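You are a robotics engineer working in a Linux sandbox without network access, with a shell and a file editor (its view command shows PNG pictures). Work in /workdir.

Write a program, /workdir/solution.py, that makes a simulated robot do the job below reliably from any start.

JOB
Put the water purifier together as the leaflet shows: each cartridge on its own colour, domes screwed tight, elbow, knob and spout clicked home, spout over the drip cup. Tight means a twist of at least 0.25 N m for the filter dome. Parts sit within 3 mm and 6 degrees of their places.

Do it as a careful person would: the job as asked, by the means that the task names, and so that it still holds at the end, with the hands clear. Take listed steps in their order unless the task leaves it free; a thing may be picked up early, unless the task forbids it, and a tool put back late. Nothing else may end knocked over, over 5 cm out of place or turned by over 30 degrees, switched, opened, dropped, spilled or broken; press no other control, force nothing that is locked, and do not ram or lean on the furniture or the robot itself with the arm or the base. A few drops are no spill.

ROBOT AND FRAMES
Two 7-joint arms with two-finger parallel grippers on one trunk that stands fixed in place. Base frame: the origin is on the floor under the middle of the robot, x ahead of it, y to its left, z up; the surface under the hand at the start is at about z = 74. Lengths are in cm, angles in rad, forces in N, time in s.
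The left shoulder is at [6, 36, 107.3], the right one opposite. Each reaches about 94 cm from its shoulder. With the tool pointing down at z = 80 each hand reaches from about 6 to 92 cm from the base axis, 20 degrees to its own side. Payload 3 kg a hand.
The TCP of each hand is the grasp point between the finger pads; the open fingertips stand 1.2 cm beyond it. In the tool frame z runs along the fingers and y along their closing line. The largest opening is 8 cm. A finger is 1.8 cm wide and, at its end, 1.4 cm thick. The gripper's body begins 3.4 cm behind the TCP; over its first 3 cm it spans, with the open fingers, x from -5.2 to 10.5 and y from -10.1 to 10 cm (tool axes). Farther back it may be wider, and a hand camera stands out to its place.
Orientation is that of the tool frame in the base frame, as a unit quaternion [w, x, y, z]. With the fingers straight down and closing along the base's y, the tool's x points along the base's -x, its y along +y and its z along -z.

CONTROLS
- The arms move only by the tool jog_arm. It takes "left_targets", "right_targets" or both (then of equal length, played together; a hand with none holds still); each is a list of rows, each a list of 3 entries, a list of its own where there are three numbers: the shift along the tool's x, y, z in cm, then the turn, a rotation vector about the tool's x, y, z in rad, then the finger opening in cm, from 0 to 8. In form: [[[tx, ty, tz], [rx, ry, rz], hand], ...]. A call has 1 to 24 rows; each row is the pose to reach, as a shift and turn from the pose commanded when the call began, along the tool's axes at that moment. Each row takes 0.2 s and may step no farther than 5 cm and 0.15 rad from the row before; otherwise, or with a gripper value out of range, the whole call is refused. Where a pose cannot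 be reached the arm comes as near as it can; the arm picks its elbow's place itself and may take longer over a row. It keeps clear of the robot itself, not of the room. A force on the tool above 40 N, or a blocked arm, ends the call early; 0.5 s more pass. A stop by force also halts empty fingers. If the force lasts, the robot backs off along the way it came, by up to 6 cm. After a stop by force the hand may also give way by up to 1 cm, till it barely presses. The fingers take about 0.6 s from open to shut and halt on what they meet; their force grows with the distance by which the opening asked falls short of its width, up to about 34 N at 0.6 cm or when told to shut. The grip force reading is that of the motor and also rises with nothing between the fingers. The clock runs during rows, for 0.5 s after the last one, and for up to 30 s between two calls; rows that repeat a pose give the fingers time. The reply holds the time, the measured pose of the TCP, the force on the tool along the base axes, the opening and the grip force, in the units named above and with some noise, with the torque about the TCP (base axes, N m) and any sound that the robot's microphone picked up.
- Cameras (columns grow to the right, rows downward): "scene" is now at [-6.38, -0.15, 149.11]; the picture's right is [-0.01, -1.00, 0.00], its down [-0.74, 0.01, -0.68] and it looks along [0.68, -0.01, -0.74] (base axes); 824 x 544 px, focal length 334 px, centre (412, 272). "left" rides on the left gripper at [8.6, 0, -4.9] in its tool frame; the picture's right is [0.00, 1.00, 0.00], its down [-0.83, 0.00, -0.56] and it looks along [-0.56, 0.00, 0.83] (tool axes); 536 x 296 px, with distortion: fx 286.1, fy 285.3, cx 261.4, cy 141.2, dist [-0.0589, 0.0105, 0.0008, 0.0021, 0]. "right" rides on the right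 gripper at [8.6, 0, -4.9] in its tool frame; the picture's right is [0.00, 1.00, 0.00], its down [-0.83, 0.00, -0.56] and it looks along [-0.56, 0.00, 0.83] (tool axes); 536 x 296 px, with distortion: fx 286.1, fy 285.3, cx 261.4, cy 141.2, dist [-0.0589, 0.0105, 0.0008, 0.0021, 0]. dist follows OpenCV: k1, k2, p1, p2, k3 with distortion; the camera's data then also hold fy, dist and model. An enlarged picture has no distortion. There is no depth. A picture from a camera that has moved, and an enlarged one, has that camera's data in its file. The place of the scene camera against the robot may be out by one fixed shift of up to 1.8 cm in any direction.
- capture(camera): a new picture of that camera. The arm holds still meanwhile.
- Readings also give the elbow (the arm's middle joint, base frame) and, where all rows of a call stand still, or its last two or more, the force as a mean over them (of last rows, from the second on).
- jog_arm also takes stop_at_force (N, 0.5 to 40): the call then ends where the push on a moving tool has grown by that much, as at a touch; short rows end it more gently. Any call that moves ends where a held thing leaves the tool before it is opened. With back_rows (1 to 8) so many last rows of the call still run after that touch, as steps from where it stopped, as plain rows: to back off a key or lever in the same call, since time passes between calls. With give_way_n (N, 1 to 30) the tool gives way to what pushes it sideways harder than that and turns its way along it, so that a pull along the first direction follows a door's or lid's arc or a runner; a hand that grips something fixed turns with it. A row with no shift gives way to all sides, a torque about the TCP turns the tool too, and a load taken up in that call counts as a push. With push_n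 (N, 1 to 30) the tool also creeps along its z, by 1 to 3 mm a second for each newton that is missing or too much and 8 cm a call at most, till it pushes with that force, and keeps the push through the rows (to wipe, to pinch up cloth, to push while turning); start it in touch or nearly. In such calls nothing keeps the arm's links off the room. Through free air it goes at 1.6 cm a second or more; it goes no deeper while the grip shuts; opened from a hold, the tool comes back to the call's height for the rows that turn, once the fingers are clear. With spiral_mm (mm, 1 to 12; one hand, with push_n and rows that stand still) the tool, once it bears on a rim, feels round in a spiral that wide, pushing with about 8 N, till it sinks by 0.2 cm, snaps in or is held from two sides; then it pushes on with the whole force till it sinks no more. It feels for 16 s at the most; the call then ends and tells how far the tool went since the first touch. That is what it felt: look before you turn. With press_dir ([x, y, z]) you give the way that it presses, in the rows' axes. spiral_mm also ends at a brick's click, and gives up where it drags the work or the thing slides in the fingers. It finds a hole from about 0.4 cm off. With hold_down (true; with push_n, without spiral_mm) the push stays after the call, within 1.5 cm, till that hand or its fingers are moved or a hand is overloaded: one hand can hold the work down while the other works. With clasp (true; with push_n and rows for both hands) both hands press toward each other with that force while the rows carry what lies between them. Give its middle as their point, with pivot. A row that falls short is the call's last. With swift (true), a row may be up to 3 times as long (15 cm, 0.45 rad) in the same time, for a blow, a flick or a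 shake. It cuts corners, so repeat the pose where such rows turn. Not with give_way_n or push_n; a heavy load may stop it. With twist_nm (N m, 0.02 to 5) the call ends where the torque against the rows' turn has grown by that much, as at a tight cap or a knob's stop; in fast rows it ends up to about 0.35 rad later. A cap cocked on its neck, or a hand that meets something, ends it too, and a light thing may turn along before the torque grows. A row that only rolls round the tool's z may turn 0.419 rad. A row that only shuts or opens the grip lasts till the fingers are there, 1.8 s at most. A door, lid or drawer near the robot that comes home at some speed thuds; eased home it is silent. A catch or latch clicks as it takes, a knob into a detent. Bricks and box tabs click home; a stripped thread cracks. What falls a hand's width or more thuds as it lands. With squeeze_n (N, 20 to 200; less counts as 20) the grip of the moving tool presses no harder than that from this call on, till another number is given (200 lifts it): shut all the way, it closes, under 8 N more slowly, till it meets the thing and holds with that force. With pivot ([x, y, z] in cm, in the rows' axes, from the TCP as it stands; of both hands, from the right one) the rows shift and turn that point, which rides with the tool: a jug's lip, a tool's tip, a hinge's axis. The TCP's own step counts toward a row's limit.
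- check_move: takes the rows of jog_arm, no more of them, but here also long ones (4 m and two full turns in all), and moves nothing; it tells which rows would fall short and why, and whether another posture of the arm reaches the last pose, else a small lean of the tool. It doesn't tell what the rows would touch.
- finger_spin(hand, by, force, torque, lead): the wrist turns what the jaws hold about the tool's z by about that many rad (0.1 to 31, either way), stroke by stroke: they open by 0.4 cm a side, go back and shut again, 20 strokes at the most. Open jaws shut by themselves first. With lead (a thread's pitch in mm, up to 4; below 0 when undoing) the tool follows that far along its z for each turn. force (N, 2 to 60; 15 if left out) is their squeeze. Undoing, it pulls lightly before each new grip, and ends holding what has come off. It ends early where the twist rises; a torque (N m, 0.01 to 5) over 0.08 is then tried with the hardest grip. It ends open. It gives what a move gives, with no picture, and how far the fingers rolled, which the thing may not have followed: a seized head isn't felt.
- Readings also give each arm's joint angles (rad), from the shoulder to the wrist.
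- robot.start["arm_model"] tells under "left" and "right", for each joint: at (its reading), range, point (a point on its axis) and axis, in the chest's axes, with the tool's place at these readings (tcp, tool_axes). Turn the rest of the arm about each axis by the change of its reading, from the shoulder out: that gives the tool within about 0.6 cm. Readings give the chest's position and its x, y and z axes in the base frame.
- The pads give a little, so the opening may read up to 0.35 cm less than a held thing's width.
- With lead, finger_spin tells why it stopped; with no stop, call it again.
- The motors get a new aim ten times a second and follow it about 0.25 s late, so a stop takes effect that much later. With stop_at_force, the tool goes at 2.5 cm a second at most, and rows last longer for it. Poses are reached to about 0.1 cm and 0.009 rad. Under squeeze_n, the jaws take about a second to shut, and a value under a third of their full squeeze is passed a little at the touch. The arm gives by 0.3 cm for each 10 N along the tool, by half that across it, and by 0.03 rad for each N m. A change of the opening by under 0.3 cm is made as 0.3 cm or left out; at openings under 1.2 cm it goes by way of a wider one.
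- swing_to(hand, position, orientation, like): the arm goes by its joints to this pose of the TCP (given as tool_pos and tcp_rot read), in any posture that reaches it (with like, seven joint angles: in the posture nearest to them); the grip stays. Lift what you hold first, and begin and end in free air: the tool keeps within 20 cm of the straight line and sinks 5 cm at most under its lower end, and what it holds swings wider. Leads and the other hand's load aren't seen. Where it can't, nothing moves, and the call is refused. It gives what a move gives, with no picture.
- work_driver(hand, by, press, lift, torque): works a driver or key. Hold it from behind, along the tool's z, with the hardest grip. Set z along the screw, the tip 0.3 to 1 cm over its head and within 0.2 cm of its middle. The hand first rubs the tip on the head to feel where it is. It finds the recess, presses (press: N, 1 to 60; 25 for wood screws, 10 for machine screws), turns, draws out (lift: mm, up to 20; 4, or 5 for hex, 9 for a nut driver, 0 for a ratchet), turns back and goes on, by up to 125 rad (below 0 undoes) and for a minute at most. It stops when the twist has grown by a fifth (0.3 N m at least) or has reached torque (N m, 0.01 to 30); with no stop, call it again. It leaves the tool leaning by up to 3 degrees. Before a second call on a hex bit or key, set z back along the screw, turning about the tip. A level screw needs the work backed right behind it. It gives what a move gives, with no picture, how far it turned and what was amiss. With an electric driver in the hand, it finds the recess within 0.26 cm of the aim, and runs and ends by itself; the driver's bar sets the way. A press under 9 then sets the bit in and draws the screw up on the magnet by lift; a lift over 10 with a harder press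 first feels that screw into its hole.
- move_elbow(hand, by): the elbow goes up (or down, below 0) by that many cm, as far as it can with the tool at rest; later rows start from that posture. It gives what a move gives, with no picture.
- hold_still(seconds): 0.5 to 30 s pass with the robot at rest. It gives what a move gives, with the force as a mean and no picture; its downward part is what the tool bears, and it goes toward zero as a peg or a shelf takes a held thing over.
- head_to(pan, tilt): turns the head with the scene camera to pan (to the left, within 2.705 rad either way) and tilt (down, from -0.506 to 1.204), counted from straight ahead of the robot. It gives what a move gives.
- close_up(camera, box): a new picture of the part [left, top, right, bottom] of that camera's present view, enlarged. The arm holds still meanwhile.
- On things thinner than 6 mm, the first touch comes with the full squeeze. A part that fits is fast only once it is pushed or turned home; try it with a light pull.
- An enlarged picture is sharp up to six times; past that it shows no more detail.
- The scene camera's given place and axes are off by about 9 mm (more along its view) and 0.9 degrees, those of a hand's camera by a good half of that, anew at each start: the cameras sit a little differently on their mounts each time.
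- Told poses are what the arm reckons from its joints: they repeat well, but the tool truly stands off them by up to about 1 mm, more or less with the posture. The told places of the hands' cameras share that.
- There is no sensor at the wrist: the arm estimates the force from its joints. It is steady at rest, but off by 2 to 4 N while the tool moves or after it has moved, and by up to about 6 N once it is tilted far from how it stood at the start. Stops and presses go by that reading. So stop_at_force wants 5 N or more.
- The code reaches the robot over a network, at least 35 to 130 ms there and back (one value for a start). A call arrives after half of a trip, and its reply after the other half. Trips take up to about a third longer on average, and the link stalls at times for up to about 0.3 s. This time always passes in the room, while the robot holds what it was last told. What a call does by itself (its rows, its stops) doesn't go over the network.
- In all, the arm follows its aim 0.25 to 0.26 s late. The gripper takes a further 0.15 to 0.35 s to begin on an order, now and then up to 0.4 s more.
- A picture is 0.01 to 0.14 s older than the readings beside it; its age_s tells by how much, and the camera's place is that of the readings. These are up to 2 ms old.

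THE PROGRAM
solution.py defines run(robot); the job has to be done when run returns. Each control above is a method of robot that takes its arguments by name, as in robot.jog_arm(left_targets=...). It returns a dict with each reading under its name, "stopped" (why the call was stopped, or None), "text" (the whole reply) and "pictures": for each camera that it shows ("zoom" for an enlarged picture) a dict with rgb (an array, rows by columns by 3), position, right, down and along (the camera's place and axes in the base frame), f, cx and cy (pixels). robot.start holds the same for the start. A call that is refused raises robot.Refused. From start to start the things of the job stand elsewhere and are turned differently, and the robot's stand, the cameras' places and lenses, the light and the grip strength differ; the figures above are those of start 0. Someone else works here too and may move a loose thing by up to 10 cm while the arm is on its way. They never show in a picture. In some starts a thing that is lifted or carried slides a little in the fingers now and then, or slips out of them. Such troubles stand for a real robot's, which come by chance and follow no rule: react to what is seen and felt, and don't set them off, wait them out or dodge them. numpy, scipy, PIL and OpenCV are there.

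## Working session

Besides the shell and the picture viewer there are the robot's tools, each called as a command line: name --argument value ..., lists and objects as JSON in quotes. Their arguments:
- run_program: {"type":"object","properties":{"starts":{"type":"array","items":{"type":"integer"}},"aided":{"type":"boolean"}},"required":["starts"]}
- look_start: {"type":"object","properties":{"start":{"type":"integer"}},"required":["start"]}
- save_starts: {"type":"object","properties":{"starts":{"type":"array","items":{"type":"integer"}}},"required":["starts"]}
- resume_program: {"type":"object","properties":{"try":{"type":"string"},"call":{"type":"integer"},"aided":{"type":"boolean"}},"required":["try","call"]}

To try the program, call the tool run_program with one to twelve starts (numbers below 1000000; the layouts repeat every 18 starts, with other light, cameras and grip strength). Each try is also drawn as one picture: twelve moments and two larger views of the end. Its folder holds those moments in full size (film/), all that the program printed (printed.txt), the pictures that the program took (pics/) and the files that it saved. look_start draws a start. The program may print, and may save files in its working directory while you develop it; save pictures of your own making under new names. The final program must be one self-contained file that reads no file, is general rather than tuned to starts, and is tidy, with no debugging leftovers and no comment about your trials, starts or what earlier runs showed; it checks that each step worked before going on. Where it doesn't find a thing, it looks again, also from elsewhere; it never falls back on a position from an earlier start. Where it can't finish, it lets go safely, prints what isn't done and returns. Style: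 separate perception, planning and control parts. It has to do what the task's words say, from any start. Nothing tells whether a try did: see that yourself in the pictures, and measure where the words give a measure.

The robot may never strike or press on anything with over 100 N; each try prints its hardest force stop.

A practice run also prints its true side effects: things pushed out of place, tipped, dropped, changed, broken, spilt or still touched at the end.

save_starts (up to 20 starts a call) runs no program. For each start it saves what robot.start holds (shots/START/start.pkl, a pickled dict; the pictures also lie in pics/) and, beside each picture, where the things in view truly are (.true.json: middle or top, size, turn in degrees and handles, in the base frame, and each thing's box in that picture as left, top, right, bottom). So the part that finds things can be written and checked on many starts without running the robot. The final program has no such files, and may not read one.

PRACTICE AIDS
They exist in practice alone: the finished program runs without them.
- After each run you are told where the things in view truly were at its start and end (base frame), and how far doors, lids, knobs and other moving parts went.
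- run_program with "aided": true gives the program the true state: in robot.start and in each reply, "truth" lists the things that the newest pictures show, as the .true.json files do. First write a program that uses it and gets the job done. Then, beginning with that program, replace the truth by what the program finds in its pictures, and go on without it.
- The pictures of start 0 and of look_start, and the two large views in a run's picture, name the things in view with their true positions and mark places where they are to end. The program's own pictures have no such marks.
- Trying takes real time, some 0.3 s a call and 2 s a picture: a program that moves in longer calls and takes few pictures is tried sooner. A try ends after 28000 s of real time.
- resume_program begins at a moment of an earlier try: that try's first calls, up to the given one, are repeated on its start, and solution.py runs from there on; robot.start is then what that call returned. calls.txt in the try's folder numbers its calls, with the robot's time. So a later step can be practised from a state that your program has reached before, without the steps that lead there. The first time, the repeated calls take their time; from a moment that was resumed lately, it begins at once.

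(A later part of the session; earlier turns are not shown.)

```bash
cd /workdir && n=$(grep -n SETBACK runs/042_start143/log.txt | head -1 | cut -d: -f1); tail -n +$n runs/042_start143/log.txt | grep "SETBACK\|PLAN\|inspect.*ring\|check.*ring\|find.*ring 0.[3-9]\|squeeze" | head -42 | cut -c1-135; grep -n "def find_parts" -B42 -A62 src/g_world.py | cut -d- -f2- | sed -n '1,125p'
```

```text
 570 SETBACK the right hand did not get where it should (stopped in row 8 (right hand): the held thing left the tool; the commanded pos
 734 SETBACK no sealing ring can be seen
 903 SETBACK no sealing ring can be seen
 973 find #123 sealing ring 0.55 sh0.97 sn0.73 e5386799 [72.57, -31.37, 77.8] tilt 16 
 981 inspect #125 sealing ring 0.68 sh0.94 sn0.58 e9867799 [72.66, -31.42, 77.98] tilt 21 
 984 PLAN sealing ring | sealing ring 21.6 right grip 6 lean 22 drag ([72.5, -34.3, 77.7], None) clock 521.1
1000     jog_a r 2 {'squeeze_n': 20} [72.55, -31.02, 78.41] F [0.0, -1.6, -0.3] w 5.44 M -0.21 
1005 SETBACK the sealing ring does not come along
1044 inspect #131 sealing ring 0.60 sh0.66 sn0.76 e8998799 [72.48, -31.19, 77.07] tilt 1 
1045 SETBACK no sealing ring can be taken to its place
1077 check #136 sealing ring 0.74 sh0.74 sn0.90 e9899999 [72.53, -31.18, 77.05] tilt 1 moved [0.01, 0.05, -0.01, 0.55, -0.56, 0.0]
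1088 PLAN white cartridge | white cartridge 1.1 right grip 0 lean 1 carry goal clock 578.4
1102     jog_a r 2 {'squeeze_n': 20} [52.97, 2.21, 81.34] F [0.0, -1.7, 1.4] w 3.65 M 0.24 
1172 PLAN black cartridge | black cartridge 5.3 left grip 2 lean 20 carry ([59.1, 2.4, 74.0], None) clock 622.6
1188     jog_a l 2 {'squeeze_n': 20} [86.45, 10.22, 81.34] F [-0.2, 1.1, 0.7] w 3.78 M 0.09 
1246 PLAN black cartridge | black cartridge 0.9 right grip 0 lean 1 carry goal clock 663.0
1262     jog_a r 2 {'squeeze_n': 20} [59.17, 2.32, 81.58] F [1.1, -0.1, 1.6] w 3.81 M 0.11 
1323 PLAN orange cartridge | orange cartridge 1.0 right grip 0 lean 1 carry goal clock 699.9
1337     jog_a r 2 {'squeeze_n': 20} [45.1, 2.77, 81.32] F [0.6, -0.6, 1.5] w 3.74 M 0.15 
1399 PLAN stopper | stopper 1.6 right grip 1 lean 20 carry goal clock 734.9
1415     jog_a r 2 {'squeeze_n': 200} [44.3, -8.26, 76.99] F [-0.4, -0.4, -0.4] w 1.18 M 0.12 
1496 PLAN stopper | stopper 1.6 right grip 1 lean 20 carry goal clock 777.5
1510     jog_a r 2 {'squeeze_n': 200} [43.2, -33.22, 77.02] F [0.1, -0.4, 0.5] w 1.18 M 0.1 
1592 PLAN stopper | stopper 1.7 right grip 1 lean 20 carry goal clock 818.0
1605     jog_a r 2 {'squeeze_n': 200} [40.62, -38.41, 77.01] F [0.1, -0.6, 0.9] w 1.18 M 0.0 
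1721 PLAN filter dome | filter dome 13.7 right grip 32 lean 1 carry ([65.1, 2.2, 76.8], None) clock 869.3
1747     jog_a r 2 {'squeeze_n': 200} [68.99, -43.54, 76.83] F [1.4, 0.1, 0.2] w 5.31 M 0.1 
1830 PLAN filter dome | filter dome 6.2 right grip 6 lean 47 carry ([59.1, 2.4, 74.0], None) clock 920.8
1857     jog_a r 2 {'squeeze_n': 200} [54.3, 2.03, 76.61] F [0.1, -1.2, 1.3] w 5.3 M 0.21 
1938 PLAN filter dome | filter dome 1.0 right grip 0 lean 0 carry goal clock 971.1
1961     jog_a r 2 {'squeeze_n': 200} [59.26, 2.28, 85.16] F [1.3, -0.6, 1.1] w 5.3 M 0.12 
2028     jog_a r 2 {'squeeze_n': 20} [73.77, -11.25, 89.37] F [0.9, -0.1, -0.2] w 5.26 M 0.19 
2066     jog_a r 2 {'squeeze_n': 20} [73.77, -11.24, 89.19] F [1.1, -2.2, 0.1] w 5.3 M 0.05 
2111     jog_a r 2 {'squeeze_n': 20} [73.78, -11.22, 89.07] F [0.2, -0.8, -0.7] w 5.22 M 0.02 
2150     jog_a r 2 {'squeeze_n': 20} [73.72, -11.23, 88.91] F [-0.3, -0.6, 0.0] w 5.26 M 0.17 
2189     jog_a r 2 {'squeeze_n': 20} [73.73, -11.22, 88.79] F [0.4, 0.9, -0.5] w 5.3 M -0.12 
2244     jog_a r 2 {'squeeze_n': 20} [73.76, -11.22, 88.64] F [0.5, -0.3, 0.7] w 5.23 M -0.06 
2285     jog_a r 2 {'squeeze_n': 20} [73.81, -11.23, 88.47] F [0.4, -1.2, -0.6] w 5.25 M -0.03 
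2315     jog_a r 2 {'squeeze_n': 200} [73.81, -11.25, 88.45] F [1.7, 1.2, 0.1] w 5.18 M -0.19 
2386 PLAN filter dome | filter dome 13.0 right grip 11 lean 15 carry ([73.3, -52.6, 76.8], None) clock 1109.6
2415     jog_a r 2 {'squeeze_n': 200} [68.77, -53.61, 76.74] F [-0.3, 0.0, 1.7] w 5.2 M 0.09 
2481 PLAN filter dome | filter dome 7.3 right grip 8 lean 30 carry ([69.1, -48.1, 74.0], None) clock 1156.2
                   cuboid((back, right - 30, -30), (back + 30, left + 100, 150), world.table)]


def fit_wall(world, view):
    """Puts the side wall exactly on the line where the table's hue ends."""
    (front, right), (back, _) = world.table_bounds
    grid = flat_grid((front + 2, right - 3), (back - 5, right + 2), 0.05)[::8]
    tones, seen = view.cover(claimed=world.solids()).tones_at(apply(world.table, grid))
    hues = cv2.blur(tones[..., 1:] * (1, 4), (3, 5))
    steps = np.minimum(norm(np.roll(hues, 3, 1) - np.roll(hues, -3, 1)), 0.4)
    steps *= cv2.erode(seen.astype(np.uint8), np.ones((5, 9), np.uint8))
    ends = np.array(list(itertools.product(range(5, grid.shape[1] - 5), repeat=2)))
    lines = np.round(np.linspace(*ends.T, len(grid))).astype(int)
    first, last = ends[np.take_along_axis(steps, lines, 1).sum(0).argmax()]
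    along = grid[-1, last] - grid[0, first]
    seam = world.table @ pose(grid[0, first]) @ spin(np.arctan2(along[1], along[0]))
    world.walls[0] = cuboid((-150, -30, -30), (150, -SEAM, 150), seam)


def sunken(kind, frame):
    """Whether a part at this pose would reach into the table."""
    return apply(frame, kind.shape.hull)[:, 2].min() < TABLE_Z - 0.6


def borne_out(kind, match, views, slack=0.0):
    """Whether the views bear a match out. Bare metal that does not stand upright is easily seen where there is none."""
    least = 1.15 if kind in BARE_METAL and match.pose[2, 2] < 0.95 else 0.82
    return match.score + snugness(kind.shape, match.pose, views) > least - slack


def resting_fit(kind, guesses, views, count=4):
    """The best match near the rest poses; the part is taken to lie otherwise only if that fits much better."""
    sway = min(0.2, 0.8 / kind.shape.size)
    match = best_fit(kind.shape, guesses, views, (0.3, 0.3, 0.02, 0.1 * sway, 0.1 * sway, 0.12), count)
    for _ in range(3 if match.score > 0.2 else 0):
        leaning = best_fit(kind.shape, match.pose[None], views, (0.25, 0.25, 0.25, sway, sway, 0.1))
        if leaning.score < 1.1 * match.score or sunken(kind, leaning.pose):
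            break
        match = leaning
    return match


276:def find_parts(world, view, fallen=False, amid_clutter=False):
    """Looks for the parts that are missing, the clearest first, and enters them."""
    step, base, ground, guesses = 0.5, world.the(BASE), Ground(world), {}
    spots = world.table_points(step, -1.0)
    spots = spots[(norm(spots - base.centre) < 70) & (np.abs(view.project(spots)[0] - (view.width / 2, view.height / 2))
                                                      < (0.6 * view.width, 0.7 * view.height)).all(1)]
    spots = spots[fallen | (distances(base.solids[0], spots + EZ) > 0.5)]
    for least in (SURE, (SURE + LIKELY) / 2, LIKELY) if len(spots) else ():
        for kind in world.missing():
            claimed = [solid for part in world.parts for solid in part.solids]
            claimed += [cylinder(1.3, -1.4, 0, base.pose @ ELBOW_SOCKET)]
            if kind in BARE_METAL:
                claimed += [solid for leaflet in world.all_of(LEAFLET) for solid in leaflet.solids]
                claimed += [] if amid_clutter else clutter_in(world, view, 120)
            view.cover(world.solids(*world.parts) + world.walls, claimed)
            if kind not in guesses:
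                frames = [rough_guesses(kind, kind.rests if fallen else kind.usual_rests, view, spots, step, ground)]
                frames += [hole @ kind.headings(tilted(90), 0.12) for _, hole in world.holes() * kind.plug]
                frames = np.concatenate(frames)
                values = scores(kind.shape, frames, [view], 0.4)[0] if len(frames) else np.zeros(0)
                guesses[kind] = frames[np.argsort(-values)[:1500]]
            frames = guesses[kind][world.overlap(kind, guesses[kind]) < 0.3]
            for other in world.all_of(kind) + [mirage for mirage in world.mirages if mirage.kind is kind]:
                frames = frames[norm(apply(frames, kind.shape.centre) - other.centre) > 2.0]
            if len(frames):
                match = resting_fit(kind, frames, [view], 6)
                log_match("find", kind, match, [view])  # DEV
                if match.score < least or match.share < 0.4 or world.overlap(kind, match.pose) > 0.5:
                    continue
                if kind not in BARE_METAL:
                    world.things.append(Thing(kind, match.pose, match.score))
                elif borne_out(kind, match, [view], 0.2):
                    world.things.append(Thing(kind, match.pose, LIKELY))


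def local_fit(world, thing, views):
    """The best match for a part near where it is thought to be, however it rests."""
    kind, shape, ground = thing.kind, thing.kind.shape, Ground(world)
    sway = min(0.25, 0.8 / shape.size)
    free = best_fit(shape, thing.pose[None], views, (0.3, 0.3, 0.25, sway, sway, sway))
    spots = flat_grid(thing.centre - 1.2, thing.centre + 1.2, 0.4, TABLE_Z).reshape(-1, 3)
    choices = [] if sunken(kind, free.pose) else [(free.score / 1.1, free)]
    for rests, odds in ((kind.usual_rests, 1.0), (kind.rests[len(kind.usual_rests):], 0.7)):
        guesses = [ground.rested(shape, frame, spots) for rest in rests
                   for frame in kind.headings(rest, min(0.25, 0.7 / shape.size)) @ rest]
        guesses += [hole @ kind.headings(tilted(90), 0.08) for _, hole in world.holes() * (kind.plug and odds == 1)
                    if norm(hole[:3, 3] - thing.pose[:3, 3]) < 3]
        if guesses:
            match = resting_fit(kind, np.concatenate(guesses), views)
            choices.append((match.score * odds, match))
    return max(choices, key=lambda choice: choice[0])[1]


def slips(frame, reach):
    """The poses of a part between the pads, which let it shift along them and turn about their closing line."""
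    shifts = np.arange(-reach, reach + 0.3, 0.25)
    steps = [(x, 0, z, 0, tip, 0) for x in shifts[:-1] for z in shifts[shifts > -0.6] for tip in np.linspace(-0.3, 0.3, 13)]
    return nudged(frame, np.array(steps), np.zeros(3))


def held_fit(shape, frame, view):
    """The match of a part in the fingers; only where it fits badly is it looked for far from its expected pose."""
    spread = np.array([0.12, 0.04, 0.12, 0.015, 0.04, 0.015])
```

```bash
cd /workdir && ls && ls src exp && wc -l src/*.py
```

```text
build.py
exp
pics
runs
shots
solution.py
src
start0
survey.py
exp:
__pycache__
again.sh
all6.sh
b_shape_old.py
cal2.py
cal_stats.py
cupseat.py
cupseat2.py
data.py
dev.py
drops.py
ed.py
ex.py
fix.pkl
g1.py
ih.py
ih2.py
kin.py
land.py
land.sh
land0.pkl
land1.pkl
lg.sh
lt.sh
m1.py
m2.pkl
m2.py
m3.py
m4.py
m5.py
m6.py
m7.py
m8.py
m9.py
main_drag.py
main_last.py
main_screw.py
main_settle.py
main_spin.py
main_spin2.py
main_spin3.py
main_survey.py
main_tw.py
main_wall.py
map.py
mc.py
mcall.sh
meas.py
ms.py
old
p1.py
p2.py
pall.sh
pv.py
sheet.py
st.py
t
t1.py
t2.py
t3.py
t4.py
t5.py
t5s.py
t6.py
tones.pkl
top.py
v1.py
v2.py
v3.py
v4.py
v5.py
v6.py
v7.py
v8.py
v9.py
w1.py
w2.py
w3.py
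w4.py
w5.py
w6.py
wl.py
world0.pkl
world1.pkl
world10.pkl
world11.pkl
world12.pkl
world13.pkl
world14.pkl
world15.pkl
world16.pkl
world17.pkl
world2.pkl
world3.pkl
world4.pkl
world5.pkl
world6.pkl
world7.pkl
world8.pkl
world9.pkl

src:
a_maths.py
b_shape.py
c_parts.py
d_view.py
e_fit.py
f_arm.py
g_world.py
h_plan.py
h_tactics.py
i_rig.py
j_sight.py
k_skills.py
l_job.py
z_dev.py
   105 src/a_maths.py
   215 src/b_shape.py
   274 src/c_parts.py
   177 src/d_view.py
   216 src/e_fit.py
   138 src/f_arm.py
   386 src/g_world.py
   473 src/h_plan.py
   132 src/h_tactics.py
   218 src/i_rig.py
   294 src/j_sight.py
   273 src/k_skills.py
   136 src/l_job.py
    72 src/z_dev.py
  3109 total
```

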